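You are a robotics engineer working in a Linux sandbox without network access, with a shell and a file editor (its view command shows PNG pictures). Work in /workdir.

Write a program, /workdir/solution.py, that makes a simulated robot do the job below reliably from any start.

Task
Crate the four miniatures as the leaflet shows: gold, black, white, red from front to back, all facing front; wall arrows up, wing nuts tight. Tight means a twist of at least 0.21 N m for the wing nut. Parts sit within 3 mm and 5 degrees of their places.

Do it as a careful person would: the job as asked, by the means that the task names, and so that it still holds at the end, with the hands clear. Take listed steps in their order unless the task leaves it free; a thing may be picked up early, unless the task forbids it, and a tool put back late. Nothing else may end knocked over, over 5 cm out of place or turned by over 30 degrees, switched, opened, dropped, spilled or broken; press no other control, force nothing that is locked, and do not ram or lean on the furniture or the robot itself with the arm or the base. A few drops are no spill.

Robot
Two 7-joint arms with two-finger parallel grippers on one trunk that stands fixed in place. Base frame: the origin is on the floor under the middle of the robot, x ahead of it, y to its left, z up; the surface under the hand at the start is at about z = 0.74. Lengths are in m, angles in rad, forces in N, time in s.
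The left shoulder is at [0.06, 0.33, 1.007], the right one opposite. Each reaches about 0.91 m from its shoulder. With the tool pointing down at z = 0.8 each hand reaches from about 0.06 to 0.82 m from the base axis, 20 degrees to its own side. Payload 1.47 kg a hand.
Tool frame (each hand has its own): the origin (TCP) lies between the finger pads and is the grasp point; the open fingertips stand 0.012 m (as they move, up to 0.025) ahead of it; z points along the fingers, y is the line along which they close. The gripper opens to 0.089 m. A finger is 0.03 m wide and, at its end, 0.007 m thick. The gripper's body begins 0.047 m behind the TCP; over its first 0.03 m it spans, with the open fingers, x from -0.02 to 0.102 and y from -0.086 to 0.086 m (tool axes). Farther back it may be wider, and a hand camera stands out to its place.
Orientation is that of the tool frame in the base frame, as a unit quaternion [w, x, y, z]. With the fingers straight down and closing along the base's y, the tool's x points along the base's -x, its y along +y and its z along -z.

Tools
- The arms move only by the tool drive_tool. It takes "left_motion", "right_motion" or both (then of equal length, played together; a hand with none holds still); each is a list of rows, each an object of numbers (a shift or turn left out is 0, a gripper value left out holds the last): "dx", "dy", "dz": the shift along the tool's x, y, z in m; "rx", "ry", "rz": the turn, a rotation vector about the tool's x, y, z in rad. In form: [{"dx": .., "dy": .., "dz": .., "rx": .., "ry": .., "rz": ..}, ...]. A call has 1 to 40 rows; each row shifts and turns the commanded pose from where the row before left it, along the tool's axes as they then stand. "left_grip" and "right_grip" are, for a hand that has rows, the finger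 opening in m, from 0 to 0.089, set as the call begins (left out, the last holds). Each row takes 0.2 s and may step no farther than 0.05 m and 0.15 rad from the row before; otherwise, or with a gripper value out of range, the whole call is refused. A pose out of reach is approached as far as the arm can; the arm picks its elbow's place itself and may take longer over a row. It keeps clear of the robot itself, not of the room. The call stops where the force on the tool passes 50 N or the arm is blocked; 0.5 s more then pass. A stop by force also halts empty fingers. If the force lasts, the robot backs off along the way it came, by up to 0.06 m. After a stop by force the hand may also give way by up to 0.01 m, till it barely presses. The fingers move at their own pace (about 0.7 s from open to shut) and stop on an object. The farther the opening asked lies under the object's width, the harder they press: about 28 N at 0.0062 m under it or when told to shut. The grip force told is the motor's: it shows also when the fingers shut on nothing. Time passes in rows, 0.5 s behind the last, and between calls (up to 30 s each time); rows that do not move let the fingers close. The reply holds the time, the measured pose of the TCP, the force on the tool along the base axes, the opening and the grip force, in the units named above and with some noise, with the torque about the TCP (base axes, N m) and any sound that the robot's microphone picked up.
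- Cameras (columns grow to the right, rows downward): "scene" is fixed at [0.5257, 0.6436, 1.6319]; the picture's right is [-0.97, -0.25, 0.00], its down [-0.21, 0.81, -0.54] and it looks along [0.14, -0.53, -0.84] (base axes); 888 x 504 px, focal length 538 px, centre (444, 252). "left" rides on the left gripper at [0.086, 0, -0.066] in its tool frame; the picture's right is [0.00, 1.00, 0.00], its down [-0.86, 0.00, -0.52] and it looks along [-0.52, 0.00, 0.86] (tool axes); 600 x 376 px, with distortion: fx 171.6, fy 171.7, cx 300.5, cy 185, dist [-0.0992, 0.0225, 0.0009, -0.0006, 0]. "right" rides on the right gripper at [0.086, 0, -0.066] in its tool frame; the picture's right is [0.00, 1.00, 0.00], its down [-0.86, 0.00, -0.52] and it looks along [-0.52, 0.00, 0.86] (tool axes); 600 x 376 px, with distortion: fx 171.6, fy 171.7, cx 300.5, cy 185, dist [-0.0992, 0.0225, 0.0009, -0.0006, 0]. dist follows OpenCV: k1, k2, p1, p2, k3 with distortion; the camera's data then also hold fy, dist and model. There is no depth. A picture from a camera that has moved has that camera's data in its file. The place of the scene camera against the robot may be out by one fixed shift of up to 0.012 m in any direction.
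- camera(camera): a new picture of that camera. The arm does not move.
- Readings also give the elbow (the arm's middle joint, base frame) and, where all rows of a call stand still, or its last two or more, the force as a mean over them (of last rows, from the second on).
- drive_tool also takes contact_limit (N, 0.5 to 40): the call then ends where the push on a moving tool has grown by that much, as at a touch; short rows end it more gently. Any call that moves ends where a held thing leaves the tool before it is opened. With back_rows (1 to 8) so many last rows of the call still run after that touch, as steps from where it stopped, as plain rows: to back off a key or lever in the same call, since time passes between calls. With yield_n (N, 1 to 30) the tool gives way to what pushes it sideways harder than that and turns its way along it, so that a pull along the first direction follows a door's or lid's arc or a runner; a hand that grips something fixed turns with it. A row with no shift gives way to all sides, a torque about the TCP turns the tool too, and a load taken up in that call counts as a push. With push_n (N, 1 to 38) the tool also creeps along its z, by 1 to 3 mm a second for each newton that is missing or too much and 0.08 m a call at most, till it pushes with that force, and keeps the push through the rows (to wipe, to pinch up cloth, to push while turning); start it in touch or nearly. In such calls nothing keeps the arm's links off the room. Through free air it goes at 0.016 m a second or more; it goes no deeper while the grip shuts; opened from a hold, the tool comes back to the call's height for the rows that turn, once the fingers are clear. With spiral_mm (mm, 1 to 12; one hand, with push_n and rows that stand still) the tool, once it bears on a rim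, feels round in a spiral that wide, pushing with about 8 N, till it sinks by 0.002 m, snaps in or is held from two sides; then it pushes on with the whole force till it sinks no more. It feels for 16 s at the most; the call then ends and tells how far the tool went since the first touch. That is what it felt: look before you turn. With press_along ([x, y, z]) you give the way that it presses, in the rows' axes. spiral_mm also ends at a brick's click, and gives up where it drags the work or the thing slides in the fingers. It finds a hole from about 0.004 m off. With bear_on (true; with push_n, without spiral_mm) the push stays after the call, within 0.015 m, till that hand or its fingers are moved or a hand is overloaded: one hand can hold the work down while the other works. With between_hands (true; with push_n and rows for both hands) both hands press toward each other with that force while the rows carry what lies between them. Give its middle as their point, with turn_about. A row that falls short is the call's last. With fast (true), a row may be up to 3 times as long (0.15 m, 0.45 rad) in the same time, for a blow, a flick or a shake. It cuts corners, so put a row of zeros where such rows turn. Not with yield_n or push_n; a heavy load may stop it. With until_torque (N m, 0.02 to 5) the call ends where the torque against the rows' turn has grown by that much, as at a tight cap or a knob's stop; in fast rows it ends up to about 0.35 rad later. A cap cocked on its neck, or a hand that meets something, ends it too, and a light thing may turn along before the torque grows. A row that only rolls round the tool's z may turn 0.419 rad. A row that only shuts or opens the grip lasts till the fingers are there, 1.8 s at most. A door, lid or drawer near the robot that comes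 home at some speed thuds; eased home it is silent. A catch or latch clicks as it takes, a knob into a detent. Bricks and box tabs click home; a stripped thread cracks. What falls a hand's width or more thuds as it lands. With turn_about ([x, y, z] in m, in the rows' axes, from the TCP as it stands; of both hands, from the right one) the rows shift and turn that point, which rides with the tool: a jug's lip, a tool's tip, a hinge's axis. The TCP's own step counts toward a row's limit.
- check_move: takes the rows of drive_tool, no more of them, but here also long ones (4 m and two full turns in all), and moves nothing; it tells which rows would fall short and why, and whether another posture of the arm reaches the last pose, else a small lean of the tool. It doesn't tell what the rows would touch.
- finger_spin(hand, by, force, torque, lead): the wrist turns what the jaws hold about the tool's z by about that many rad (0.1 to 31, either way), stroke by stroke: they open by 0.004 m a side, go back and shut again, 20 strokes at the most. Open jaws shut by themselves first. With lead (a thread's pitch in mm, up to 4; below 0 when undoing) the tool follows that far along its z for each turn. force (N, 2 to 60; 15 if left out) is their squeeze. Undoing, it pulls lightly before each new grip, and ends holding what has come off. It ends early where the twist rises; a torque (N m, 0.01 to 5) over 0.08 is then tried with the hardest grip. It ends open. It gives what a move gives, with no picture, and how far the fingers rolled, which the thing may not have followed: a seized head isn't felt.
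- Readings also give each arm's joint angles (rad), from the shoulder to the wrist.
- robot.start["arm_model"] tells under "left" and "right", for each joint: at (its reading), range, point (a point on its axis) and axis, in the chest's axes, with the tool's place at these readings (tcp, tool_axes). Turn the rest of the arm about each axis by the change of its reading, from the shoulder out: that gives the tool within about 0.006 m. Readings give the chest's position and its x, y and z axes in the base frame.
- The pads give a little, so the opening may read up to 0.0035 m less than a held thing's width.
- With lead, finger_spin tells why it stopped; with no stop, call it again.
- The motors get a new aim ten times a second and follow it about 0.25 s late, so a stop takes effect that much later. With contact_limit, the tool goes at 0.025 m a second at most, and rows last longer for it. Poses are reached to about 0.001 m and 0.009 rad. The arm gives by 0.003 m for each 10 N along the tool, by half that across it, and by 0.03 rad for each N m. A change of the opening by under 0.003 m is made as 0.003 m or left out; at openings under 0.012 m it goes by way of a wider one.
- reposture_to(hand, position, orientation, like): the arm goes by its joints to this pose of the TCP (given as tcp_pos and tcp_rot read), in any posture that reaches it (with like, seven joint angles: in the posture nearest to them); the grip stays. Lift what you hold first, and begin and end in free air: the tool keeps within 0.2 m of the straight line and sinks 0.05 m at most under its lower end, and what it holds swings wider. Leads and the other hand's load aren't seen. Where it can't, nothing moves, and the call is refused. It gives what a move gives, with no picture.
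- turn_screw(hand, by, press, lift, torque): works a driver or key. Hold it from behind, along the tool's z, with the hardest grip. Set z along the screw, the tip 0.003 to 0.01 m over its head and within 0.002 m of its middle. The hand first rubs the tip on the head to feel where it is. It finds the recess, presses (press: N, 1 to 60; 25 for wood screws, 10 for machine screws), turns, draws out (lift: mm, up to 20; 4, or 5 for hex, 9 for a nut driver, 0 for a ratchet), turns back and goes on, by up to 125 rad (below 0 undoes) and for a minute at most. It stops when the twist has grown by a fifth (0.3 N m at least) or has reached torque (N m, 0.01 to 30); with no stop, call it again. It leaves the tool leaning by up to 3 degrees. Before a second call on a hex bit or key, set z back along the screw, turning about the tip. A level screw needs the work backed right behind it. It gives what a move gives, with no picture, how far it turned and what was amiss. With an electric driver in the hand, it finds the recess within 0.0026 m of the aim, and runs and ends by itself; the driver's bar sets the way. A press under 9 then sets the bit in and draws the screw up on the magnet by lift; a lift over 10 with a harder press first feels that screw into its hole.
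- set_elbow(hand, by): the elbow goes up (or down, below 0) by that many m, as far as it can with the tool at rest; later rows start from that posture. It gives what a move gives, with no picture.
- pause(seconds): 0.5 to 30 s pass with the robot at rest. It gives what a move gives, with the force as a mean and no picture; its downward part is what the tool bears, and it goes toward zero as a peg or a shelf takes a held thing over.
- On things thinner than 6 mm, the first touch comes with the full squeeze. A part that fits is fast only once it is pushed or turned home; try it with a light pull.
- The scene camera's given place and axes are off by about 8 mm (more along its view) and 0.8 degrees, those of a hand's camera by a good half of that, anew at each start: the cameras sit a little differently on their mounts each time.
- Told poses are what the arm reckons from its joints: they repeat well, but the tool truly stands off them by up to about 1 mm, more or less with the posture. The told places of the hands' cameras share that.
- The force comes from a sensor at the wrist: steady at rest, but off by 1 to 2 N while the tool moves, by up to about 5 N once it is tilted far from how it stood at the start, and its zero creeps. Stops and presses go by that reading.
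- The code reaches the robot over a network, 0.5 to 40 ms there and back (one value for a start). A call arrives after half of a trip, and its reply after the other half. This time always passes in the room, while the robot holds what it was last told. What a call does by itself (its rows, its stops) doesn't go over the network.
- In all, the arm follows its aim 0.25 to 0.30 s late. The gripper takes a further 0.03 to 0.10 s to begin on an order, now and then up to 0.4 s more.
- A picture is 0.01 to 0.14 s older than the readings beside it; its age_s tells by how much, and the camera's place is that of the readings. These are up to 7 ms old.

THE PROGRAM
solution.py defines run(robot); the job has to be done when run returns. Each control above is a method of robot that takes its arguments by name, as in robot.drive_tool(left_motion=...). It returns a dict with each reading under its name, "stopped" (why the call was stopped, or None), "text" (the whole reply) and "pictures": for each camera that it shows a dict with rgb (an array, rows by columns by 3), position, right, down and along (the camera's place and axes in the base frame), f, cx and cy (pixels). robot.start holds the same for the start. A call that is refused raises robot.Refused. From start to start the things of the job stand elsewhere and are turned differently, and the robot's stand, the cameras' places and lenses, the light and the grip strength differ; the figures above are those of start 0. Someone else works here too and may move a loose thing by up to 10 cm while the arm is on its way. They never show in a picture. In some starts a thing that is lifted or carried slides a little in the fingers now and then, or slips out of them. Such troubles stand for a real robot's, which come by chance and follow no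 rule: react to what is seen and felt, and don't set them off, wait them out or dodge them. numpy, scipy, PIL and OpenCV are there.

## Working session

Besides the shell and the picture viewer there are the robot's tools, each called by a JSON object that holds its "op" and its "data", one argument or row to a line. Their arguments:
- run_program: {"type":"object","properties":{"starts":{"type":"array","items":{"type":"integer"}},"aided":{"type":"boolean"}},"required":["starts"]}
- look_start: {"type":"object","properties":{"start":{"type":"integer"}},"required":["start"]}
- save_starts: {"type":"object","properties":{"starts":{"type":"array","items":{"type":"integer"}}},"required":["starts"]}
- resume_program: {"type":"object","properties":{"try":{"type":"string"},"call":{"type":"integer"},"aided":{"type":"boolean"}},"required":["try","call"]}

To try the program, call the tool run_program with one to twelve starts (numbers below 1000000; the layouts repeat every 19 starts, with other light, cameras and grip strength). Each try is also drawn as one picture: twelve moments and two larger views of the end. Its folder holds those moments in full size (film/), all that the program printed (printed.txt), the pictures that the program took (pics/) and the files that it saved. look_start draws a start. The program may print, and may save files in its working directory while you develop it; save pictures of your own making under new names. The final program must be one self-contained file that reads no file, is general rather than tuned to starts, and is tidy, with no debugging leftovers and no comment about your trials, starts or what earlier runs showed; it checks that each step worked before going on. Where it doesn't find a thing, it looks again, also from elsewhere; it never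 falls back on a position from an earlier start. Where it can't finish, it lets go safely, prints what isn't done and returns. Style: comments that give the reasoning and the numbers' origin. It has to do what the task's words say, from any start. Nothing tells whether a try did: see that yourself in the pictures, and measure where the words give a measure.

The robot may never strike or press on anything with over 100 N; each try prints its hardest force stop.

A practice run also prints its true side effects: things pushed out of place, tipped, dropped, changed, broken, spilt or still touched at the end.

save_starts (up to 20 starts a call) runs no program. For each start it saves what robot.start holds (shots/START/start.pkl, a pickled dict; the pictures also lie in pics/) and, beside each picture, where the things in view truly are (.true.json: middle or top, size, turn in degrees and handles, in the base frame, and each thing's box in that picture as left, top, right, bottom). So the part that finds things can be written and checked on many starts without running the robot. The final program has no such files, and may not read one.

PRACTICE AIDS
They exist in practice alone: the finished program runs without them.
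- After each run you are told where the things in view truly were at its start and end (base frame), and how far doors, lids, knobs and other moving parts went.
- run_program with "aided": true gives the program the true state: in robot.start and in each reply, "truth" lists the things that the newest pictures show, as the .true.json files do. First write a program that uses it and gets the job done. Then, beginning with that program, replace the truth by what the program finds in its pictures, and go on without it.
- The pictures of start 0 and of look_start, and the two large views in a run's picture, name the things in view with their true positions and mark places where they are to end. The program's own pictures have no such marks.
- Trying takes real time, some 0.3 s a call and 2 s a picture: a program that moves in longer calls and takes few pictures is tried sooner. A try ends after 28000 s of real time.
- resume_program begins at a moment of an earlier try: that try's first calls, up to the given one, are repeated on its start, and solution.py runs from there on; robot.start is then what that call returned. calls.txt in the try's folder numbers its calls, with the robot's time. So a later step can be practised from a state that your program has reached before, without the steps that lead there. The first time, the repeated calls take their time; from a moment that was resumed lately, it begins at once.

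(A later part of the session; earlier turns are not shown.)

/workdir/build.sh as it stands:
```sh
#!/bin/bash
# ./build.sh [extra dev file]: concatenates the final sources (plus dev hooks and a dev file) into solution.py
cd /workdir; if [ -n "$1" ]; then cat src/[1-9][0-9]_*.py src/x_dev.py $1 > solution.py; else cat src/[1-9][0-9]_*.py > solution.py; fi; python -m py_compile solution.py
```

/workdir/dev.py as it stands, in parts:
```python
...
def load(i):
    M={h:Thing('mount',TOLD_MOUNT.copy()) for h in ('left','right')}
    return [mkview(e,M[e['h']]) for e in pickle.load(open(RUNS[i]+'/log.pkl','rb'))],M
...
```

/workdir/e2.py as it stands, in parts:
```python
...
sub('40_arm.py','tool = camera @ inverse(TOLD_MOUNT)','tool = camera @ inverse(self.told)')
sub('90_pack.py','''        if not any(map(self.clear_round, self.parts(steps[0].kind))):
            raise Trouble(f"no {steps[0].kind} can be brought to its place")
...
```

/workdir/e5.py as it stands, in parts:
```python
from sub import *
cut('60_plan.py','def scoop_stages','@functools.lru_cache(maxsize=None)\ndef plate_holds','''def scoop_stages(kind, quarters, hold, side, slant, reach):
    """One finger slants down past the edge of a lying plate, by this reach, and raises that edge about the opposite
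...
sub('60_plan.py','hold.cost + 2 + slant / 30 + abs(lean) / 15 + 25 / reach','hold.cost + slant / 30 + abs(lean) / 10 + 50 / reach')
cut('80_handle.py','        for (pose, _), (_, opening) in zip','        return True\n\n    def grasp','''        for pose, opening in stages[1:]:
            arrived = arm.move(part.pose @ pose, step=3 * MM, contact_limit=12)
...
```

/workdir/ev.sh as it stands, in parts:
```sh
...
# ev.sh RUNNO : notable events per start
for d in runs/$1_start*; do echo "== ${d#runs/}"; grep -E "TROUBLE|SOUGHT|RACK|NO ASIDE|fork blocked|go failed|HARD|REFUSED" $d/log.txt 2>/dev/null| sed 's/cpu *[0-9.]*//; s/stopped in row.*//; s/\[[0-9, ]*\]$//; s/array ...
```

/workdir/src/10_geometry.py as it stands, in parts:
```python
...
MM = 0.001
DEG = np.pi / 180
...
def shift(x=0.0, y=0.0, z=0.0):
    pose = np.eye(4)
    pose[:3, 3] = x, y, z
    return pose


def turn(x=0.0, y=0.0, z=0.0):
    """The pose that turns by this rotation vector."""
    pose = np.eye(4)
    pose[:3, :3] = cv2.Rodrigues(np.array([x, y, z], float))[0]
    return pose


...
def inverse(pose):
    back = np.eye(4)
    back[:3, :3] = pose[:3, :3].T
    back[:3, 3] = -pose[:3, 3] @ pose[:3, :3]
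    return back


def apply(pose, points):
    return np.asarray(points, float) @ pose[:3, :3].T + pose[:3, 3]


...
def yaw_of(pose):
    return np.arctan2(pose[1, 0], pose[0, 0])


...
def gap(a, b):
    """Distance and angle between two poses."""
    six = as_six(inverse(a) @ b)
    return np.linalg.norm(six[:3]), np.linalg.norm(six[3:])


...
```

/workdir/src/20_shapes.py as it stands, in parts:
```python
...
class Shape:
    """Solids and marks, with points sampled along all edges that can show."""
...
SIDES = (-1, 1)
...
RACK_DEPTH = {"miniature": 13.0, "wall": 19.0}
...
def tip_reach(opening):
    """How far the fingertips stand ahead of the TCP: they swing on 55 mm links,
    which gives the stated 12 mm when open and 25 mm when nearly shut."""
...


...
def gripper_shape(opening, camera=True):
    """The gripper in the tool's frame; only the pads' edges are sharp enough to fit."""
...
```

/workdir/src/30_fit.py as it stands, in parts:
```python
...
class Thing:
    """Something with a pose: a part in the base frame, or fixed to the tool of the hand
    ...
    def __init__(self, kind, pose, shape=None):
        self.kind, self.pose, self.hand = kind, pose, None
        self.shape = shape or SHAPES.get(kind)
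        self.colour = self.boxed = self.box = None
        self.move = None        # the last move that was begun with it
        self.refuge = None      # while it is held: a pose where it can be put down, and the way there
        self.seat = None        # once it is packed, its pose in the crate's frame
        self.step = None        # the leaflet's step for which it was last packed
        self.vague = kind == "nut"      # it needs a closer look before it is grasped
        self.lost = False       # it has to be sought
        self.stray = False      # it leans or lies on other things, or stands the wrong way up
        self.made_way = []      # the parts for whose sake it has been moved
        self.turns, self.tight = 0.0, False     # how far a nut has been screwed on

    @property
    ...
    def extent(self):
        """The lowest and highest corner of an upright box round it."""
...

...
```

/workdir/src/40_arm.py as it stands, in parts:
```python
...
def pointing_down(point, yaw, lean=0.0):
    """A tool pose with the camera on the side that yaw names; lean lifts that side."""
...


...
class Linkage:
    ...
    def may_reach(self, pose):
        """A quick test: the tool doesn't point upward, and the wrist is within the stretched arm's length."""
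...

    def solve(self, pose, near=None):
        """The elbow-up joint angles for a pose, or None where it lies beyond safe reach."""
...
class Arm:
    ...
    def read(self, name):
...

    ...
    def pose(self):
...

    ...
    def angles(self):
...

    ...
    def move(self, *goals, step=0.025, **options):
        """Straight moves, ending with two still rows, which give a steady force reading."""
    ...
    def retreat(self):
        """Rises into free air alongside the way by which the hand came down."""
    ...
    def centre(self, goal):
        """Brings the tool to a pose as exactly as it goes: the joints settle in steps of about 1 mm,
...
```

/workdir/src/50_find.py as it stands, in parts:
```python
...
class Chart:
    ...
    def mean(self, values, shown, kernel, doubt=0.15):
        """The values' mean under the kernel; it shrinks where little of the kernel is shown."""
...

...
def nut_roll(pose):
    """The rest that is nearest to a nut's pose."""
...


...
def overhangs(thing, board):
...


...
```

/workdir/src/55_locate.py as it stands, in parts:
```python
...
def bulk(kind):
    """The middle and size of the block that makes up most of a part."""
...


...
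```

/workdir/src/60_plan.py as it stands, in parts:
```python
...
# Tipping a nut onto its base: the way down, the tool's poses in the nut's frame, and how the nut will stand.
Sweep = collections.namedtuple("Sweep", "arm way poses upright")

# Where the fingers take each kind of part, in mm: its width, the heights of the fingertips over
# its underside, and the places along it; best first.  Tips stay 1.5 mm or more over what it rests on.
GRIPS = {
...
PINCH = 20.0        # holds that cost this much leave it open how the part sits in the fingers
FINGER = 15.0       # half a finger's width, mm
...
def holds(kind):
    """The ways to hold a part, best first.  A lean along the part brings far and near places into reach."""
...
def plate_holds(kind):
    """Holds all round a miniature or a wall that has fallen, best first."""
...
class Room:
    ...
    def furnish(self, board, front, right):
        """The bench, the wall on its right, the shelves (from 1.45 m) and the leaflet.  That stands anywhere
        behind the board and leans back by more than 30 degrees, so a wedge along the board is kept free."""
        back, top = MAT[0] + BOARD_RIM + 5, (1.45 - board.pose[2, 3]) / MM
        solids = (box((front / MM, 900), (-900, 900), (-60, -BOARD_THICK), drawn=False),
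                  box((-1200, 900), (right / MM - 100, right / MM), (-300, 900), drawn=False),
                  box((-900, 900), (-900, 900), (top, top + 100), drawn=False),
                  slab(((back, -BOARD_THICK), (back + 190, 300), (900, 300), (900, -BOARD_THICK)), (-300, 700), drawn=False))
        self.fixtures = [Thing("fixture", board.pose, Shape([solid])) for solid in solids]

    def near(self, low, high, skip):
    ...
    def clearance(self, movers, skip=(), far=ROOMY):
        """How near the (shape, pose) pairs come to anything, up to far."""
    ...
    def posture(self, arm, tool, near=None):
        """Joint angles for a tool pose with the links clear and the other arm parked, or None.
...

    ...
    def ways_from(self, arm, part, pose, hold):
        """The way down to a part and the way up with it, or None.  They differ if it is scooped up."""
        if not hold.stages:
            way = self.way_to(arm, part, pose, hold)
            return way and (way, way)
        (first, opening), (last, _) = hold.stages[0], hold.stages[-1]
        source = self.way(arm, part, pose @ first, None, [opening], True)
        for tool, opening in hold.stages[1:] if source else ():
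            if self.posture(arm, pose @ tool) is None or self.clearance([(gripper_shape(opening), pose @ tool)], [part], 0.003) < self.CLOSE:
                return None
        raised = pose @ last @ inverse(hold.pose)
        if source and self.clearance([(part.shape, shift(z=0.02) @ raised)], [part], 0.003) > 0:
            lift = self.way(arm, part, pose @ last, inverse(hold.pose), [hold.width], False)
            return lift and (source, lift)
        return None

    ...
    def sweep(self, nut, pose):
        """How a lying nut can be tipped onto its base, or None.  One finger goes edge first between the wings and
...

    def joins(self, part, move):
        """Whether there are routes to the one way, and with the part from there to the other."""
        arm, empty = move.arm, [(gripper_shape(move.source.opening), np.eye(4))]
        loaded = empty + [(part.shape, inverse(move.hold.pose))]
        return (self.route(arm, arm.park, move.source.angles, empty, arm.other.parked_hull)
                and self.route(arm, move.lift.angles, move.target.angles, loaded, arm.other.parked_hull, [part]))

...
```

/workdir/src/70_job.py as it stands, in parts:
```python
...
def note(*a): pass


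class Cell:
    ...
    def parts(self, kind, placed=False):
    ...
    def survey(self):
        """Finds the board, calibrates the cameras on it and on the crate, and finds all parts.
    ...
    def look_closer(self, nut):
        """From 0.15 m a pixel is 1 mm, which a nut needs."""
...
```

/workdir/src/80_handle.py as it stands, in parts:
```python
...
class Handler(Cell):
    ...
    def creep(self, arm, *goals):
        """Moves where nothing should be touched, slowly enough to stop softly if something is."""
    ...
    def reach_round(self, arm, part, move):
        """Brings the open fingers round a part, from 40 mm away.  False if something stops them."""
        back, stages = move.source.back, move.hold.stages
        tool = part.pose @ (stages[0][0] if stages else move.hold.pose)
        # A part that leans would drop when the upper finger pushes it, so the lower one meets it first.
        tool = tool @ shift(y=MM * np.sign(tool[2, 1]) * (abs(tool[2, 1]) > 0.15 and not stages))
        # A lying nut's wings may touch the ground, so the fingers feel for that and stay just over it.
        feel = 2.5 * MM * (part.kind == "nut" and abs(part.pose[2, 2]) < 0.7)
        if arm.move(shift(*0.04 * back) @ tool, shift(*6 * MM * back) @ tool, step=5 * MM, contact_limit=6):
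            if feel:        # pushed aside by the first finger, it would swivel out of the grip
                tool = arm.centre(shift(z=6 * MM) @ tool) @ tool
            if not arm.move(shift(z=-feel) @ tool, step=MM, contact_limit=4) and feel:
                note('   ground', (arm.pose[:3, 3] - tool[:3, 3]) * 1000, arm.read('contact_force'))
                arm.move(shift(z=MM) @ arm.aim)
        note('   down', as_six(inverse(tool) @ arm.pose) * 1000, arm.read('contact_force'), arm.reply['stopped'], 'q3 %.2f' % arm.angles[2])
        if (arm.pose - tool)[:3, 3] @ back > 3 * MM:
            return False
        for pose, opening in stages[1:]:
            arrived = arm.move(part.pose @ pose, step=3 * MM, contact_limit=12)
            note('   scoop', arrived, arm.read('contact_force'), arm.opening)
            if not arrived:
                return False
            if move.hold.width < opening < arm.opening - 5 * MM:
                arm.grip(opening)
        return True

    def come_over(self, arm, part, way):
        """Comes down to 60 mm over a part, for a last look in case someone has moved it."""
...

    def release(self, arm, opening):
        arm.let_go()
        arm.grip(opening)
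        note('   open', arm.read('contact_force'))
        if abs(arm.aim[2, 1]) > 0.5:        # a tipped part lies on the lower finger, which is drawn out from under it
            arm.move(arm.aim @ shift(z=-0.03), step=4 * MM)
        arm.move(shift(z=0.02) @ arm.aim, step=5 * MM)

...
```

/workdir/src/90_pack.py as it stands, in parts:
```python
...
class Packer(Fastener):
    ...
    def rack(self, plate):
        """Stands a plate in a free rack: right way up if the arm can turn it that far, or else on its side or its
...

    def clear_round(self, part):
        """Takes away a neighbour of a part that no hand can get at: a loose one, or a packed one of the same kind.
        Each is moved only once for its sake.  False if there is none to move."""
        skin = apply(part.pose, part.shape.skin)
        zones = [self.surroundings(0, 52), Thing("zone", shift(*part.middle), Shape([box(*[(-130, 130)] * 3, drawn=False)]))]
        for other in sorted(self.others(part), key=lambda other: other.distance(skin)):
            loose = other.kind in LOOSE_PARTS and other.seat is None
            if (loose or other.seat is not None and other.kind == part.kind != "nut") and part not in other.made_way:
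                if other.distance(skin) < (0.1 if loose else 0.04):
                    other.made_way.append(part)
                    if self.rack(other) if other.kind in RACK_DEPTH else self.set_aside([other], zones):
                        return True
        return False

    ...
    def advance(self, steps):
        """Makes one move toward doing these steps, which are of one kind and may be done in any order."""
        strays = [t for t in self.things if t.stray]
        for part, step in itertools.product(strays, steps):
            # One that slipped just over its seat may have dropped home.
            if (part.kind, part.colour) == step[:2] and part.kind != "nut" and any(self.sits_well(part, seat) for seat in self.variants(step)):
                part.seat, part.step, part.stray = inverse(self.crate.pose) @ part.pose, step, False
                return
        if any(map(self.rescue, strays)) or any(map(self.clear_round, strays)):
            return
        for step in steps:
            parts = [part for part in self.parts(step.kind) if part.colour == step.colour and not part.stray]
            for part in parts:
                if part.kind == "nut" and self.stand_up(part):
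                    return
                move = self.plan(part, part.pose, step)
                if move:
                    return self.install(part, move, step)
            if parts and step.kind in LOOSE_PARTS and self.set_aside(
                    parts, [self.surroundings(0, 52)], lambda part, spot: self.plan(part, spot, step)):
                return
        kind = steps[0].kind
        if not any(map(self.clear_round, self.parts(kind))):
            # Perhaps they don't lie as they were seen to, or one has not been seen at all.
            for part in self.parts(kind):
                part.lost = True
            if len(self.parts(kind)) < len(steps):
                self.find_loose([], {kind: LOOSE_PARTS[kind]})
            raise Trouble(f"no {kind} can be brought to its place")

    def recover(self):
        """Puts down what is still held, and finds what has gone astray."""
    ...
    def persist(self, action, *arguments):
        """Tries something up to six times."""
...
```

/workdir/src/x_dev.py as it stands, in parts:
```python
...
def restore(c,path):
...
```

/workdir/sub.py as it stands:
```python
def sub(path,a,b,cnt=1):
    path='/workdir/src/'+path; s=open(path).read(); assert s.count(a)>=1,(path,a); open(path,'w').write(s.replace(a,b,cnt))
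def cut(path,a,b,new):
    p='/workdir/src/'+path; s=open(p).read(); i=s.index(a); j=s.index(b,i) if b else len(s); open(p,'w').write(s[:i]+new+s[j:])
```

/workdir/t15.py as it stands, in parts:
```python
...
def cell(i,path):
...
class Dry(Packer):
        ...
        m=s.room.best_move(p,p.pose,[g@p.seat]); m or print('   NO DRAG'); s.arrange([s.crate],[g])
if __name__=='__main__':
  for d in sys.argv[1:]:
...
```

```bash
cd /workdir && cat > e4.py <<'E'
from sub import *
sub('60_plan.py','''Sweep = collections.namedtuple("Sweep", "arm way poses upright")
''','''Sweep = collections.namedtuple("Sweep", "arm way poses upright")
# Sliding a part under the pressing fingertips: the way down onto it, and the way up where it is left.
Slide = collections.namedtuple("Slide", "arm way end")
''')
sub('60_plan.py','''        self.fixtures = [Thing("fixture", board.pose, Shape([solid])) for solid in solids]
''','''        *_, self.leaflet = self.fixtures = [Thing("fixture", board.pose, Shape([solid])) for solid in solids]
''')
sub('60_plan.py','''        if source and self.clearance([(part.shape, shift(z=0.02) @ raised)], [part], 0.003) > 0:''',
'''        if source and self.clearance([(part.shape, shift(z=0.02) @ raised)], [part, self.leaflet], 0.003) > 0:''')
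sub('60_plan.py','''    def joins(self, part, move):''','''    def slide(self, part, by):
        """How shut fingers can press on a part that lies flat and slide it by this much, or None."""
        middle, size = bulk(part.kind)
        # 3 mm up, it clears what it lies on.  It may leave the leaflet's wedge, but not enter it.
        steps = [shift(*by * share) for share in np.linspace(0, 1, int(np.linalg.norm(by) / 0.015) + 1)[1:]]
        skip = [part, self.leaflet] if by[0] < 0 else [part]
        if self.clearance([(part.shape, shift(z=3 * MM) @ step @ part.pose) for step in steps], skip, MM) <= 0:
            return None
        top = (size / 2 / (np.abs(part.pose[2, :3]) + 1e-6)).min()
        spots = [middle] + [middle + 0.3 * side * size * axis for axis in np.eye(3) if axis @ size > 0.06 for side in SIDES]
        for lean, spot, yaw, arm in itertools.product((0, 25 * DEG), apply(part.pose, spots), np.arange(8) * np.pi / 4, self.arms):
            tool = pointing_down(spot + (0, 0, top + FINGER * MM * np.sin(lean)), yaw, lean) @ shift(z=-tip_reach(0))
            way = self.way(arm, part, tool, None, [0.0], False)
            if way and way.cost < 2 and self.clearance([(gripper_shape(0), step @ tool) for step in steps], [part], 0.003) > self.CLOSE:
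                end = self.way(arm, part, steps[-1] @ tool, None, [0.0], False)
                if end and abs(end.angles[6] - way.angles[6]) < 1:
                    return Slide(arm, way, end)
        return None

    def within_grasp(self, part):
        """Whether a hand can get at a part as it lies: to take it up, or to tip it if it is a lying nut."""
        if part.kind == "nut" and nut_roll(part.pose):
            return bool(self.sweep(part, part.pose))
        choices = plate_holds(part.kind) if part.kind in RACK_DEPTH else [hold for hold in holds(part.kind) if hold.cost < PINCH]
        return any(self.ways_from(arm, part, part.pose, hold) for hold in choices for arm in self.arms)

    def joins(self, part, move):''')
sub('80_handle.py','''            if feel:        # pushed aside by the first finger, it would swivel out of the grip
                tool = arm.centre(shift(z=6 * MM) @ tool) @ tool
            if not arm.move(shift(z=-feel) @ tool, step=MM, contact_limit=4) and feel:
                note('   ground', (arm.pose[:3, 3] - tool[:3, 3]) * 1000, arm.read('contact_force'))
                arm.move(shift(z=MM) @ arm.aim)
''','''            if lying:       # pushed aside by the first finger, it would swivel out of the grip
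                tool = arm.centre(shift(z=6 * MM) @ tool) @ tool
            arm.move(shift(z=-(2.5 * MM + grows) * lying) @ tool, step=MM, contact_limit=4)
            if lying:
                note('   ground', (arm.pose[:3, 3] - tool[:3, 3]) * 1000, arm.read('contact_force'))
                arm.move(shift(z=MM + grows) @ arm.aim)
''')
sub('80_handle.py','''        # A lying nut's wings may touch the ground, so the fingers feel for that and stay just over it.
        feel = 2.5 * MM * (part.kind == "nut" and abs(part.pose[2, 2]) < 0.7)
''','''        # A lying nut's wings may touch the ground, so the fingers feel for that and stay just over it, also as they shut.
        lying, grows = part.kind == "nut" and abs(part.pose[2, 2]) < 0.7, tip_reach(0.018) - tip_reach(arm.opening)
''')
sub('80_handle.py','''    def release(self, arm, opening):''','''    def shove(self, part, slide):
        """Presses on a part and slides it: the fingertips have more grip on it than it has on the mat."""
        arm, (tool, end) = slide.arm, (way.poses[0] for way in slide[1:])
        self.come_over(arm, part, slide.way)
        self.creep(arm, shift(z=8 * MM) @ tool)
        arm.move(shift(z=-6 * MM) @ tool, step=MM, contact_limit=3)
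        note('   pressed', (arm.pose - tool)[:3, 3] * 1000, arm.read('contact_force'))
        arm.move(end @ inverse(tool) @ arm.aim, step=3 * MM, push_n=4, press_along=(-tool[2, :3]).tolist())
        note('   slid', (arm.pose - tool)[:3, 3] * 1000, arm.read('contact_force'), arm.reply['stopped'])
        arm.move(shift(z=0.02) @ arm.aim, step=5 * MM)
        arm.exit, part.pose, part.lost = slide.end.poses, end @ inverse(tool) @ part.pose, True
        arm.retreat()

    def release(self, arm, opening):''')
sub('90_pack.py','''    def clear_round(self, part):''','''    def work_free(self, part):
        """Slides a flat-lying part that no hand can get at to where one can, three times at the most.  It is kept
        on the board, or else 30 mm inside the bench's edges.  False if there is no such place or no way to it."""
        before, on_board, found = part.pose, not overhangs(part, self.board), []
        if part.slides == 3 or part.extent[1][2] > self.board.pose[2, 3] + 0.06:
            return False
        for distance, bearing in itertools.product((0.03, 0.06, 0.1), np.arange(8) * np.pi / 4):
            by = turn(z=yaw_of(self.board.pose) + bearing)[:3, 0] * distance
            part.pose = shift(*by) @ before
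            inside = (apply(inverse(self.board.pose), part.middle)[:2] > np.add(self.edges, 0.03)).all()
            if inside and not (on_board and overhangs(part, self.board)):
                # The more room it gets the better, up to 20 mm; then the shorter the way.
                room = self.room.clearance([(part.shape, shift(z=3 * MM) @ part.pose)], [part, self.board, self.room.fixtures[0]], 0.02)
                found.append((distance - 4 * room, by))
        for _, by in sorted(found, key=lambda f: f[0]):
            part.pose = before
            slide = self.room.slide(part, by)
            part.pose = shift(*by) @ before
            if slide and self.room.within_grasp(part):
                part.pose, part.slides = before, part.slides + 1
                note('SLIDE', part.kind, slide.arm.hand, part.middle * 1000, by * 1000, slide.way.poses[0][:3, 2])
                self.shove(part, slide)
                return True
        part.pose = before
        note('NO SLIDE', part.kind)
        return False

    def clear_round(self, part):''')
sub('90_pack.py','''        if any(map(self.rescue, strays)) or any(map(self.clear_round, strays)):''','''        if any(remedy(part) for remedy in (self.rescue, self.work_free, self.clear_round) for part in strays):''')
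sub('90_pack.py','''        if not any(map(self.clear_round, self.parts(kind))):''','''        if not any(remedy(part) for remedy in (self.work_free, self.clear_round) for part in self.parts(kind)):''')
sub('30_fit.py','''        self.made_way = []      # the parts for whose sake it has been moved
''','''        self.made_way = []      # the parts for whose sake it has been moved
        self.slides = 0         # how often it has been slid to get at it
''')
E
python e4.py; ./build.sh; cat > t44.py <<'E'
from t15 import *
Dry.shove=lambda s,p,sl: setattr(p,'pose',sl.end.poses[0]@inverse(sl.way.poses[0])@p.pose)
for n,path,kind in ((98,'runs/034_start98/end.pkl','wall'),(117,'runs/040_start117/end.pkl','blue comb'),(121,'runs/040_start121/end.pkl','nut'),(62,'runs/025_start62/k1.pkl','miniature')):
    c=cell(n,path); c.__class__=Dry; t0=time.time()
    p=[t for t in c.parts(kind) if t.stray or kind not in RACK_DEPTH][0]; p.lost=False
    print(n,'grasp',c.room.within_grasp(p),'%.0f'%(time.time()-t0))
    if kind in RACK_DEPTH: b=p.pose; c.rack(p); p.pose=b
    print(c.work_free(p),'%.0f'%(time.time()-t0))
E
python t44.py
```

```text
98 grasp False 8
NO RACK wall None
NO SLIDE wall
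False 21
117 grasp False 0
SLIDE blue comb left [ 447.76 -119.28  760.67] [-21.22 -21.21   0.  ] [-0.  0. -1.]
True 1
121 grasp False 0
SLIDE nut right [ 583.1  -403.02  745.64] [-21.22 -21.2    0.  ] [ 0. -0. -1.]
True 0
62 grasp True 4
RACK miniature red (2,) left cost 10.6 stages 9 tool z [ 0.68  0.2  -0.7 ] to [307.04 269.11 838.79]
SLIDE miniature left [540.96 254.14 768.62] [-21.21  21.22   0.  ] [ 0. -0. -1.]
True 14
```

```bash
cd /workdir && cat > t45.py <<'E'
from t15 import *
import collections
def why(c,p):
    R=c.room; cnt=collections.Counter()
    def hit(movers,skip):
        return ','.join(sorted({t.kind+(str(R.fixtures.index(t)) if t in R.fixtures else '') for t in R.things+R.fixtures if t not in skip and R.clearance(movers,[o for o in R.things+R.fixtures if o is not t],.003)<=R.CLOSE}))
    for h in plate_holds(p.kind):
        if not h.stages: continue
        tool=p.pose@h.stages[0][0]; op=h.stages[0][1]
        for a in c.arms:
            if not a.linkage.may_reach(tool): continue
            side=tuple(np.round(tool[:2,2]/np.linalg.norm(tool[:2,2])).astype(int).tolist())
            g=gripper_shape(op)
            if R.clearance([(g,tool)],[p],.003)<=R.CLOSE: r='grip:'+hit([(g,tool)],[p]) if a is c.left else None
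            elif a.linkage.solve(tool) is None: r='ik'
            elif R.posture(a,tool) is None: r='links'
            elif not R.way(a,p,tool,None,[op],True): r='way'
            elif any(R.posture(a,p.pose@t) is None for t,o in h.stages): r='stage ik'
            elif any(R.clearance([(gripper_shape(o),p.pose@t)],[p],.003)<R.CLOSE for t,o in h.stages): r='stage hit'
            elif R.clearance([(p.shape,shift(z=.02)@p.pose@h.stages[-1][0]@inverse(h.pose))],[p,R.leaflet],.003)<=0: r='raised:'+hit([(p.shape,shift(z=.02)@p.pose@h.stages[-1][0]@inverse(h.pose))],[p,R.leaflet])
            elif not R.ways_from(a,p,p.pose,h): r='lift'
            else: r='OK'
            if r: cnt[(side,a.hand[0],r)]+=1
    return cnt
if __name__=='__main__':
    c=cell(98,'runs/034_start98/end.pkl'); p=[t for t in c.things if t.stray][0]
    print(np.round(apply(inverse(c.board.pose)@p.pose,p.shape.corners)*1000))
    for k,v in sorted(why(c,p).items()): print(k,v)
E
python t45.py | cut -c1-100 | head -50
```

```text
[[214. 199.   5.]
 [206.  88.  -5.]
 [213. 199.  -0.]
 [205.  88.  -9.]
 [ 72. 206.  39.]
 [ 64.  95.  30.]
 [ 71. 207.  34.]
 [ 63.  96.  25.]]
((-1, -1), 'l', 'grip:board,fixture0,fixture3') 8
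((-1, -1), 'l', 'grip:board,fixture3') 48
((-1, -1), 'l', 'grip:fixture3') 28
((-1, -1), 'l', 'links') 8
((-1, -1), 'l', 'way') 4
((0, -1), 'l', 'grip:board') 44
((0, -1), 'l', 'grip:board,fixture0,fixture3') 8
((0, -1), 'l', 'grip:board,fixture3') 62
((0, -1), 'l', 'grip:fixture0,fixture3') 32
((0, -1), 'l', 'grip:fixture3') 34
((0, -1), 'l', 'raised:crate') 60
((0, 1), 'l', 'grip:black comb,blue comb,board,crate,fixture0,fixture3,miniature,wall') 44
((0, 1), 'l', 'grip:black comb,blue comb,board,crate,fixture0,miniature,wall') 10
((0, 1), 'l', 'grip:black comb,blue comb,board,crate,fixture3,miniature,wall') 18
((0, 1), 'l', 'grip:black comb,blue comb,board,crate,miniature,wall') 50
((0, 1), 'l', 'grip:black comb,blue comb,crate,miniature,wall') 50
((0, 1), 'l', 'grip:blue comb,board,crate,fixture0,fixture3,miniature,wall') 6
((0, 1), 'l', 'grip:blue comb,crate,fixture0,fixture3,miniature,wall') 2
((1, -1), 'l', 'grip:blue comb,crate,miniature,wall') 4
((1, -1), 'l', 'grip:blue comb,miniature') 4
((1, -1), 'l', 'grip:crate') 4
((1, -1), 'l', 'grip:crate,miniature') 1
((1, -1), 'l', 'grip:crate,miniature,wall') 3
((1, -1), 'l', 'grip:miniature') 4
((1, -1), 'l', 'ik') 56
((1, -1), 'l', 'way') 4
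((1, -1), 'r', 'ik') 20
((1, -1), 'r', 'links') 1
((1, -1), 'r', 'raised:crate') 20
((1, -1), 'r', 'stage hit') 8
((1, -1), 'r', 'way') 11
((1, 0), 'l', 'grip:black comb,crate,miniature') 2
((1, 0), 'l', 'grip:black comb,crate,miniature,wall') 4
((1, 0), 'l', 'grip:blue comb,crate,miniature') 6
((1, 0), 'l', 'grip:blue comb,crate,miniature,wall') 48
((1, 0), 'l', 'grip:blue comb,crate,wall') 3
((1, 0), 'l', 'grip:blue comb,miniature') 13
((1, 0), 'l', 'grip:crate') 11
((1, 0), 'l', 'grip:crate,miniature') 5
((1, 0), 'l', 'grip:crate,miniature,wall') 5
((1, 0), 'l', 'grip:crate,wall') 13
((1, 0), 'l', 'grip:miniature') 13
```

```bash
cd /workdir && cat > e5.py <<'E'
from sub import *
sub('60_plan.py','''        raised = pose @ last @ inverse(hold.pose)
        if source and self.clearance([(part.shape, shift(z=0.02) @ raised)], [part, self.leaflet], 0.003) > 0:''',
'''        # The edge that it turns about may touch something, and then slides up along that.
        raised = shift(z=0.02) @ pose @ last @ shift(z=-8 * MM) @ inverse(hold.pose)
        if source and self.clearance([(part.shape, raised)], [part, self.leaflet], 0.003) > 0:''')
sub('60_plan.py','if by[0] < 0 else [part]','if by[0] < 2 * MM else [part]')
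E
python e5.py; ./build.sh; python t44.py | head -4
cat > src/x26.py <<'E'

import glob
def load_survey(c,robot):
    for p in sorted(glob.glob('/workdir/runs/04[0-9]_start*/survey.pkl'))[::-1]:
        v=pickle.load(open(p.replace('survey.pkl','views/000.pkl'),'rb'))
        if np.abs(v['rgb'].astype(float)-robot.start['pictures']['left']['rgb']).mean()<3 and np.allclose(v['focal'][0],robot.start['pictures']['left']['f']):
            restore(c,p); note('FROM',p); return
    raise RuntimeError('no survey')
E
cat src/x26.py > src/x27.py; cat >> src/x27.py <<'E'
def run(robot):
    c=Packer(robot); note('CELL',c); load_survey(c,robot)
    def job(p):
        if p.kind=='nut': c.look_closer(p)
        if p.kind=='nut' and not nut_roll(p.pose): return
        b=p.pose
        if c.work_free(p):
            aim=p.middle; c.recover()
            if p.kind=='nut': c.look_closer(p)
            note('RESULT',p.kind,'off',(p.middle-aim)*1000,'turned %.0f'%(gap(b,p.pose)[1]/DEG),'grasp',c.room.within_grasp(p))
    for p in c.parts('nut')+c.parts('blue comb')[:1]+c.parts('black comb')[:1]+c.parts('batten')[:1]:
        try: c.persist(job,p)
        except Exception: note(traceback.format_exc())
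E
./build.sh src/x27.py
```

```text
98 grasp True 2
RACK wall None (1, 3) left cost 7.5 stages 9 tool z [ 0.16 -0.76 -0.63] to [307.55 391.48 821.19]
NO SLIDE wall
False 6
```

{"op": "run_program", "data": {
  "starts": [121,117,118],
  "aided": true
}}

```text
start 121: the program ran to its end; ended at 476 s after 285 calls; force stops 0; side effects: none; picture: runs/041_start121/film.png
truly, at the start (base frame, m): gold framed miniature middle [0.617, 0.22, 0.794], turned -90.0 degrees; crate wall middle [0.697, 0.385, 0.805], turned -90.0 degrees; black framed miniature middle [0.457, 0.22, 0.794], turned -90.0 degrees; crate wall middle [0.617, 0.385, 0.805], turned -90.0 degrees; white framed miniature middle [0.697, 0.22, 0.794], turned -90.0 degrees; crate wall middle [0.537, 0.385, 0.805], turned -90.0 degrees; red framed miniature middle [0.537, 0.22, 0.794], turned -90.0 degrees; crate wall middle [0.457, 0.385, 0.805], turned -90.0 degrees; black foam comb middle [0.492, -0.1, 0.762], turned -90.0 degrees; blue foam comb middle [0.657, -0.1, 0.761], turned -90.0 degrees; lid batten middle [0.499, 0.035, 0.755], turned 0.0 degrees; black foam comb middle [0.492, -0.158, 0.762], turned -90.0 degrees; blue foam comb middle [0.657, -0.158, 0.761], turned -90.0 degrees; lid batten middle [0.447, 0.035, 0.755], turned 0.0 degrees; crate lid middle [0.716, -0.33, 0.763], turned 103.0 degrees; wing nut middle [0.583, -0.402, 0.748], turned -106.0 degrees
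truly, at the end (base frame, m): gold framed miniature middle [0.617, 0.22, 0.794], turned -90.0 degrees; crate wall middle [0.697, 0.385, 0.805], turned -90.0 degrees; black framed miniature middle [0.457, 0.22, 0.794], turned -90.0 degrees; crate wall middle [0.617, 0.385, 0.805], turned -90.0 degrees; white framed miniature middle [0.697, 0.22, 0.794], turned -90.0 degrees; crate wall middle [0.537, 0.385, 0.805], turned -90.0 degrees; red framed miniature middle [0.537, 0.22, 0.794], turned -90.0 degrees; crate wall middle [0.457, 0.385, 0.805], turned -90.0 degrees; black foam comb middle [0.492, -0.1, 0.762], turned -90.0 degrees; blue foam comb middle [0.657, -0.1, 0.761], turned -90.0 degrees; lid batten middle [0.499, 0.035, 0.755], turned 0.0 degrees; black foam comb middle [0.492, -0.157, 0.762], turned -90.0 degrees; blue foam comb middle [0.657, -0.158, 0.761], turned -90.0 degrees; lid batten middle [0.447, 0.035, 0.755], turned 0.0 degrees; crate lid middle [0.716, -0.33, 0.763], turned 103.0 degrees; wing nut middle [0.577, -0.411, 0.746], turned -108.0 degrees

start 117: the program ran to its end; ended at 332 s after 182 calls; force stops 0; side effects: none; picture: runs/041_start117/film.png
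truly, at the start (base frame, m): gold framed miniature middle [0.467, 0.17, 0.794], turned -90.0 degrees; crate wall middle [0.547, 0.335, 0.805], turned -90.0 degrees; black framed miniature middle [0.307, 0.17, 0.794], turned -90.0 degrees; crate wall middle [0.467, 0.335, 0.805], turned -90.0 degrees; white framed miniature middle [0.547, 0.17, 0.794], turned -90.0 degrees; crate wall middle [0.387, 0.335, 0.805], turned -90.0 degrees; red framed miniature middle [0.387, 0.17, 0.794], turned -90.0 degrees; crate wall middle [0.307, 0.335, 0.805], turned -90.0 degrees; black foam comb middle [0.342, -0.15, 0.762], turned -90.0 degrees; blue foam comb middle [0.507, -0.15, 0.761], turned -90.0 degrees; lid batten middle [0.349, -0.015, 0.755], turned 0.0 degrees; black foam comb middle [0.265, -0.362, 0.762], turned -166.0 degrees; blue foam comb middle [0.507, -0.208, 0.761], turned -90.0 degrees; lid batten middle [0.297, -0.015, 0.755], turned 0.0 degrees; crate lid middle [0.487, -0.345, 0.763], turned -90.0 degrees; wing nut middle [0.431, -0.471, 0.747], turned -83.0 degrees
truly, at the end (base frame, m): gold framed miniature middle [0.467, 0.17, 0.794], turned -90.0 degrees; crate wall middle [0.547, 0.335, 0.805], turned -90.0 degrees; black framed miniature middle [0.307, 0.17, 0.794], turned -90.0 degrees; crate wall middle [0.467, 0.335, 0.805], turned -90.0 degrees; white framed miniature middle [0.547, 0.17, 0.794], turned -90.0 degrees; crate wall middle [0.387, 0.335, 0.805], turned -90.0 degrees; red framed miniature middle [0.387, 0.17, 0.794], turned -90.0 degrees; crate wall middle [0.307, 0.335, 0.805], turned -90.0 degrees; black foam comb middle [0.342, -0.147, 0.762], turned -89.0 degrees; blue foam comb middle [0.507, -0.15, 0.761], turned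 -90.0 degrees; lid batten middle [0.349, -0.015, 0.755], turned 0.0 degrees; black foam comb middle [0.265, -0.362, 0.762], turned -166.0 degrees; blue foam comb middle [0.507, -0.208, 0.761], turned -90.0 degrees; lid batten middle [0.297, -0.015, 0.755], turned 0.0 degrees; crate lid middle [0.487, -0.345, 0.763], turned -90.0 degrees; wing nut middle [0.428, -0.471, 0.746], turned -80.0 degrees

start 118: the program ran to its end; ended at 777 s after 524 calls; force stops 0; side effects: none; picture: runs/041_start118/film.png
truly, at the start (base frame, m): gold framed miniature middle [0.567, 0.27, 0.794], turned -90.0 degrees; crate wall middle [0.647, 0.435, 0.805], turned -90.0 degrees; black framed miniature middle [0.407, 0.27, 0.794], turned -90.0 degrees; crate wall middle [0.567, 0.435, 0.805], turned -90.0 degrees; white framed miniature middle [0.647, 0.27, 0.794], turned -90.0 degrees; crate wall middle [0.487, 0.435, 0.805], turned -90.0 degrees; red framed miniature middle [0.487, 0.27, 0.794], turned -90.0 degrees; crate wall middle [0.407, 0.435, 0.805], turned -90.0 degrees; black foam comb middle [0.442, -0.05, 0.762], turned -90.0 degrees; blue foam comb middle [0.607, -0.05, 0.761], turned -90.0 degrees; lid batten middle [0.449, 0.085, 0.755], turned 0.0 degrees; black foam comb middle [0.375, -0.251, 0.762], turned -27.0 degrees; blue foam comb middle [0.607, -0.108, 0.761], turned -90.0 degrees; lid batten middle [0.397, 0.085, 0.755], turned 0.0 degrees; crate lid middle [0.645, -0.261, 0.763], turned 12.0 degrees; wing nut middle [0.51, -0.165, 0.755], turned -161.0 degrees
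truly, at the end (base frame, m): gold framed miniature middle [0.567, 0.27, 0.794], turned -90.0 degrees; crate wall middle [0.647, 0.435, 0.805], turned -90.0 degrees; black framed miniature middle [0.407, 0.27, 0.794], turned -90.0 degrees; crate wall middle [0.567, 0.435, 0.805], turned -90.0 degrees; white framed miniature middle [0.647, 0.27, 0.794], turned -90.0 degrees; crate wall middle [0.487, 0.435, 0.805], turned -90.0 degrees; red framed miniature middle [0.487, 0.27, 0.794], turned -90.0 degrees; crate wall middle [0.407, 0.435, 0.805], turned -90.0 degrees; black foam comb middle [0.442, -0.05, 0.762], turned -90.0 degrees; blue foam comb middle [0.607, -0.05, 0.761], turned -90.0 degrees; lid batten middle [0.449, 0.085, 0.755], turned 0.0 degrees; black foam comb middle [0.375, -0.251, 0.762], turned -27.0 degrees; blue foam comb middle [0.607, -0.108, 0.761], turned -90.0 degrees; lid batten middle [0.397, 0.085, 0.755], turned 0.0 degrees; crate lid middle [0.645, -0.261, 0.763], turned 12.0 degrees; wing nut middle [0.51, -0.165, 0.755], turned -161.0 degrees
```

```bash
cd /workdir && grep -hE "SLIDE|pressed|slid|RESULT|Error|TROUBLE" runs/041_*/log.txt | sed 's/cpu *[0-9.]*//; s/  */ /g' | cut -c1-150 | head -48
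```

```text
 16.0 SLIDE nut right [ 388.18 -490.12 746.47] [-21.21 21.22 0. ] [ 0. -0. -1.]
 30.7 pressed [ 0.65 -0.16 -0.08] [0.5 0.4 0.3]
 33.9 slid [-21.05 21.44 -6.68] [ 0.2 0.1 -0.4] None
 61.3 RESULT nut off [ 16.22 -13.59 0. ] turned 0 grasp True
 71.6 SLIDE nut right [ 431.12 -470.61 746.47] [30. -0.01 0. ] [ 0. -0. -1.]
 83.9 pressed [ 0.72 -0.09 0.3 ] [-0.2 0.4 0.4]
 86.9 slid [31.32 0.51 -1. ] [1.3 0.9 3.4] None
 112.5 RESULT nut off [-32.08 -0.76 -1.34] turned 29 grasp False
 124.4 SLIDE nut right [ 361.95 -390.26 755.47] [ 0.01 30. 0. ] [ 0. -0. -1.]
 138.0 pressed [ 0.64 -0.2 -0.11] [0. 0.1 0.2]
 141.2 slid [-0.46 29.8 -9.71] [-0.1 0.2 -0.4] None
 171.7 RESULT nut off [ -2.92 -31.63 -1.34] turned 30 grasp True
 186.7 SLIDE blue comb left [ 507.12 -150.03 760.67] [-21.21 21.22 0. ] [ 0. -0. -1.]
 211.3 pressed [ 0.4 0.38 -1.36] [0. 0. 1.]
 214.5 slid [-20.4 21.78 -6.86] [-0.1 0. 0.1] None
 232.9 RESULT blue comb off [ 21.17 -21.8 -0.01] turned 0 grasp True
 232.9 SLIDE black comb left [ 341.96 -150.12 761.67] [ -0.01 -30. 0. ] [ 0. -0. -1.]
 263.5 pressed [-0.27 0.55 -0.44] [-0.1 0.5 0.6]
 266.7 slid [ -0.67 -29.35 -13.24] [0. 0.2 0.1] None
 284.5 RESULT black comb off [ 0.33 31.91 0.32] turned 1 grasp True
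 284.5 SLIDE batten left [297.13 -14.9 754.67] [-21.21 21.22 0. ] [ 0. -0. -1.]
 310.4 pressed [ 0.31 -0.56 0.08] [0. 0.3 0.2]
 313.4 slid [-20.09 19.14 0.18] [ 1.7 -1.9 4.7] None
 331.8 RESULT batten off [ 21.54 -21.52 0.64] turned 0 grasp True
 15.7 SLIDE nut right [ 425.45 -383.09 745.85] [-30. 0. 0.] [ 0. -0. -1.]
 29.8 pressed [ 0.68 -0.1 0.54] [-0.1 0.1 0.6]
 32.9 slid [-29.62 0.3 -3.96] [ 0.2 0.3 -0.3] None
 54.1 TROUBLE the right arm found no way None [0.0888, 0.0]
 71.9 TROUBLE the right arm found no way None [0.0888, 0.0]
 89.7 TROUBLE the right arm found no way None [0.0888, 0.0]
 107.3 TROUBLE the right arm found no way None [0.0888, 0.0]
 125.0 TROUBLE the right arm found no way None [0.0888, 0.0]
 142.8 TROUBLE the right arm found no way None [0.0888, 0.0]
 160.4 TROUBLE the right arm found no way None [0.0888, 0.0]
 178.0 TROUBLE the right arm found no way None [0.0888, 0.0]
 195.7 TROUBLE the right arm found no way None [0.0888, 0.0]
 213.3 TROUBLE the right arm found no way None [0.0888, 0.0]
 231.0 TROUBLE the right arm found no way None [0.0888, 0.0]
 248.7 TROUBLE the right arm found no way None [0.0888, 0.0]
 266.4 TROUBLE the right arm found no way None [0.0888, 0.0]
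 284.1 TROUBLE the right arm found no way None [0.0888, 0.0]
 301.8 TROUBLE the right arm found no way None [0.0888, 0.0]
 319.5 TROUBLE the right arm found no way None [0.0888, 0.0]
 337.1 TROUBLE the right arm found no way None [0.0888, 0.0]
 354.7 TROUBLE the right arm found no way None [0.0888, 0.0]
 372.2 TROUBLE the right arm found no way None [0.0888, 0.0]
 389.8 TROUBLE the right arm found no way None [0.0888, 0.0]
 407.5 TROUBLE the right arm found no way None [0.0888, 0.0]
```

```bash
cd /workdir && sed -n '/slid/,$p' runs/041_start118/log.txt | head -14 | sed 's/cpu *[0-9.]*//; s/  */ /g' | cut -c1-330; sed -n '/^class Linkage/,/^class Arm/p' src/40_arm.py
```

```text
 32.9 slid [-29.62 0.3 -3.96] [ 0.2 0.3 -0.3] None
 45.8 go failed right [-0.24 -0.82 0.01 2.94 -0.2 1.04 -1.44] [-0.43 -0.53 0. 2.95 -2.35 0.2 2.48] None
 48.6 go failed right [-0.22 -0.88 0.01 2.85 -0.18 1.19 -1.46] [-0.43 -0.53 0. 2.95 -2.35 0.2 2.48] None
 51.4 go failed right [-0.21 -0.91 0.01 2.75 -0.18 1.31 -1.47] [-0.43 -0.53 0. 2.95 -2.35 0.2 2.48] None
 54.1 TROUBLE the right arm found no way None [0.0888, 0.0]
 63.6 go failed right [-0.24 -0.83 0.01 2.95 -0.2 1.03 -1.44] [-0.43 -0.53 0. 2.95 -2.35 0.2 2.48] None
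 66.4 go failed right [-0.23 -0.89 0. 2.86 -0.18 1.18 -1.46] [-0.43 -0.53 0. 2.95 -2.35 0.2 2.48] None
 69.2 go failed right [-0.22 -0.91 0. 2.76 -0.18 1.31 -1.48] [-0.43 -0.53 0. 2.95 -2.35 0.2 2.48] None
 71.9 TROUBLE the right arm found no way None [0.0888, 0.0]
 81.4 go failed right [-0.23 -0.83 0. 2.95 -0.2 1.04 -1.44] [-0.43 -0.53 0. 2.95 -2.35 0.2 2.48] None
 84.2 go failed right [-0.22 -0.89 0. 2.85 -0.19 1.18 -1.46] [-0.43 -0.53 0. 2.95 -2.35 0.2 2.48] None
 86.9 go failed right [-0.21 -0.91 0. 2.75 -0.18 1.31 -1.48] [-0.43 -0.53 0. 2.95 -2.35 0.2 2.48] None
 89.7 TROUBLE the right arm found no way None [0.0888, 0.0]
 99.1 go failed right [-0.24 -0.82 0.01 2.94 -0.2 1.04 -1.44] [-0.43 -0.53 0. 2.95 -2.35 0.2 2.48] None
class Linkage:
    """An arm's joints, from the robot's own arm model."""

    MOVING = [0, 1, 3, 4, 5, 6]     # the third joint stays at 0, which keeps the elbow upright
    STRAIGHTEST = 0.65              # the elbow is straight at 0.4 rad, and stiff to steer near it

    def __init__(self, start, hand):
        model, chest = start["arm_model"][hand], np.array(start["chest axes"]).T
        self.at, self.range = np.array(model["at"]), np.array(model["range"])
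        self.points = np.array(model["point"]) @ chest.T + start["chest position"]
        self.axes = unit(np.array(model["axis"]) @ chest.T)
        self.tool = np.eye(4)
        self.tool[:3, :3] = Rotation.from_matrix(chest @ np.array(model["tool_axes"]).T).as_matrix()
        self.tool[:3, 3] = chest @ model["tcp"] + start["chest position"]
        self.shoulder = self.points[1]
        # The wrist lies behind the TCP and beside the tool's axis, at most a stretched arm from the shoulder.
        wrist = apply(inverse(self.tool), self.points[5])
        self.behind, self.beside = wrist[2], np.hypot(*wrist[:2])
        self.stretch = np.linalg.norm(self.forward(self.STRAIGHTEST * np.eye(7)[3])[1][5] - self.shoulder)
        self.wrist_up = -np.sign(self.axes[6] @ self.tool[:3, 2])

    def forward(self, angles):
        """The tool's pose, and each joint's place and axis."""
        turned, moved = np.eye(3), np.zeros(3)
        points, axes = np.empty((7, 3)), np.empty((7, 3))
        for k, change in enumerate(angles - self.at):
            points[k], axes[k] = turned @ self.points[k] + moved, turned @ self.axes[k]
            turned = turned @ cv2.Rodrigues(self.axes[k] * change)[0]
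            moved = points[k] - turned @ self.points[k]
        pose = np.eye(4)
        pose[:3, :3], pose[:3, 3] = turned @ self.tool[:3, :3], turned @ self.tool[:3, 3] + moved
        return pose, points, axes

    def bulges(self, angles):
        """Balls (middle, radius) that cover the links; the elbow's and the wrist's motors stand out by 0.12 m."""
        _, points, axes = self.forward(angles)
        balls = [np.r_[points[joint] + share * (points[joint + 1] - points[joint]) + side * aside * axes[axis], radius]
                 for joint, share, axis, aside, radius in ((1, 0.0, 1, 0.03, 0.07), (1, 0.6, 1, 0.02, 0.06),
                                                           (3, 0.0, 3, 0.065, 0.06), (3, 0.35, 3, 0.05, 0.05),
                                                           (3, 0.7, 3, 0.01, 0.05), (3, 0.85, 5, 0.04, 0.045),
                                                           (5, 0.0, 5, 0.02, 0.052), (5, 0.0, 5, 0.07, 0.05),
                                                           (5, 1.0, 5, 0.0, 0.045))
                 for side in SIDES]
        return np.array(balls + [np.r_[points[6] + up * axes[6] * self.wrist_up, 0.048] for up in (0.05, 0.1)])

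    def may_reach(self, pose):
        """A quick test: the tool doesn't point upward, and the wrist is within the stretched arm's length."""
        x, y, z = apply(inverse(pose), self.shoulder)
        return pose[2, 2] < -0.3 and np.hypot(np.hypot(x, y) - self.beside, z - self.behind) < self.stretch

    def solve(self, pose, near=None):
        """The elbow-up joint angles for a pose, or None where it lies beyond safe reach."""
        if not self.may_reach(pose):
            return None
        if near is None:
            x, y, _ = pose[:3, 3] - 0.2 * pose[:3, 2] - self.shoulder
            bearing, sense = np.arctan2(y, x), np.sign(self.axes[0, 2])
            roll = wrap(bearing - np.arctan2(pose[0, 1], -pose[1, 1]))
            angles = np.array([sense * bearing, 0.2, 0, 1.7, 0, 1.2, sense * roll])
        else:
            angles = near * [1, 1, 0, 1, 1, 1, 1]
        for _ in range(25):
            tool, points, axes = self.forward(angles)
            error = np.r_[pose[:3, 3] - tool[:3, 3], cv2.Rodrigues(pose[:3, :3] @ tool[:3, :3].T)[0].ravel()]
            if np.abs(error).max() < 2e-4:
                angles[6] = wrap(angles[6]) if near is None else angles[6]
                inside = (angles > self.range[:, 0] + 0.08) & (angles < self.range[:, 1] - 0.08)
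                # A straight wrist (0 rad) would make its neighbours spin.
                return angles if inside.all() and angles[3] > self.STRAIGHTEST and angles[5] > 0.15 else None
            rates = np.c_[np.cross(axes, tool[:3, 3] - points), axes][self.MOVING].T
            step = rates.T @ np.linalg.solve(rates @ rates.T + 1e-5 * np.eye(6), error)
            angles[self.MOVING] += step * min(1, 0.4 / np.abs(step).max())
        return None


class Arm:
```

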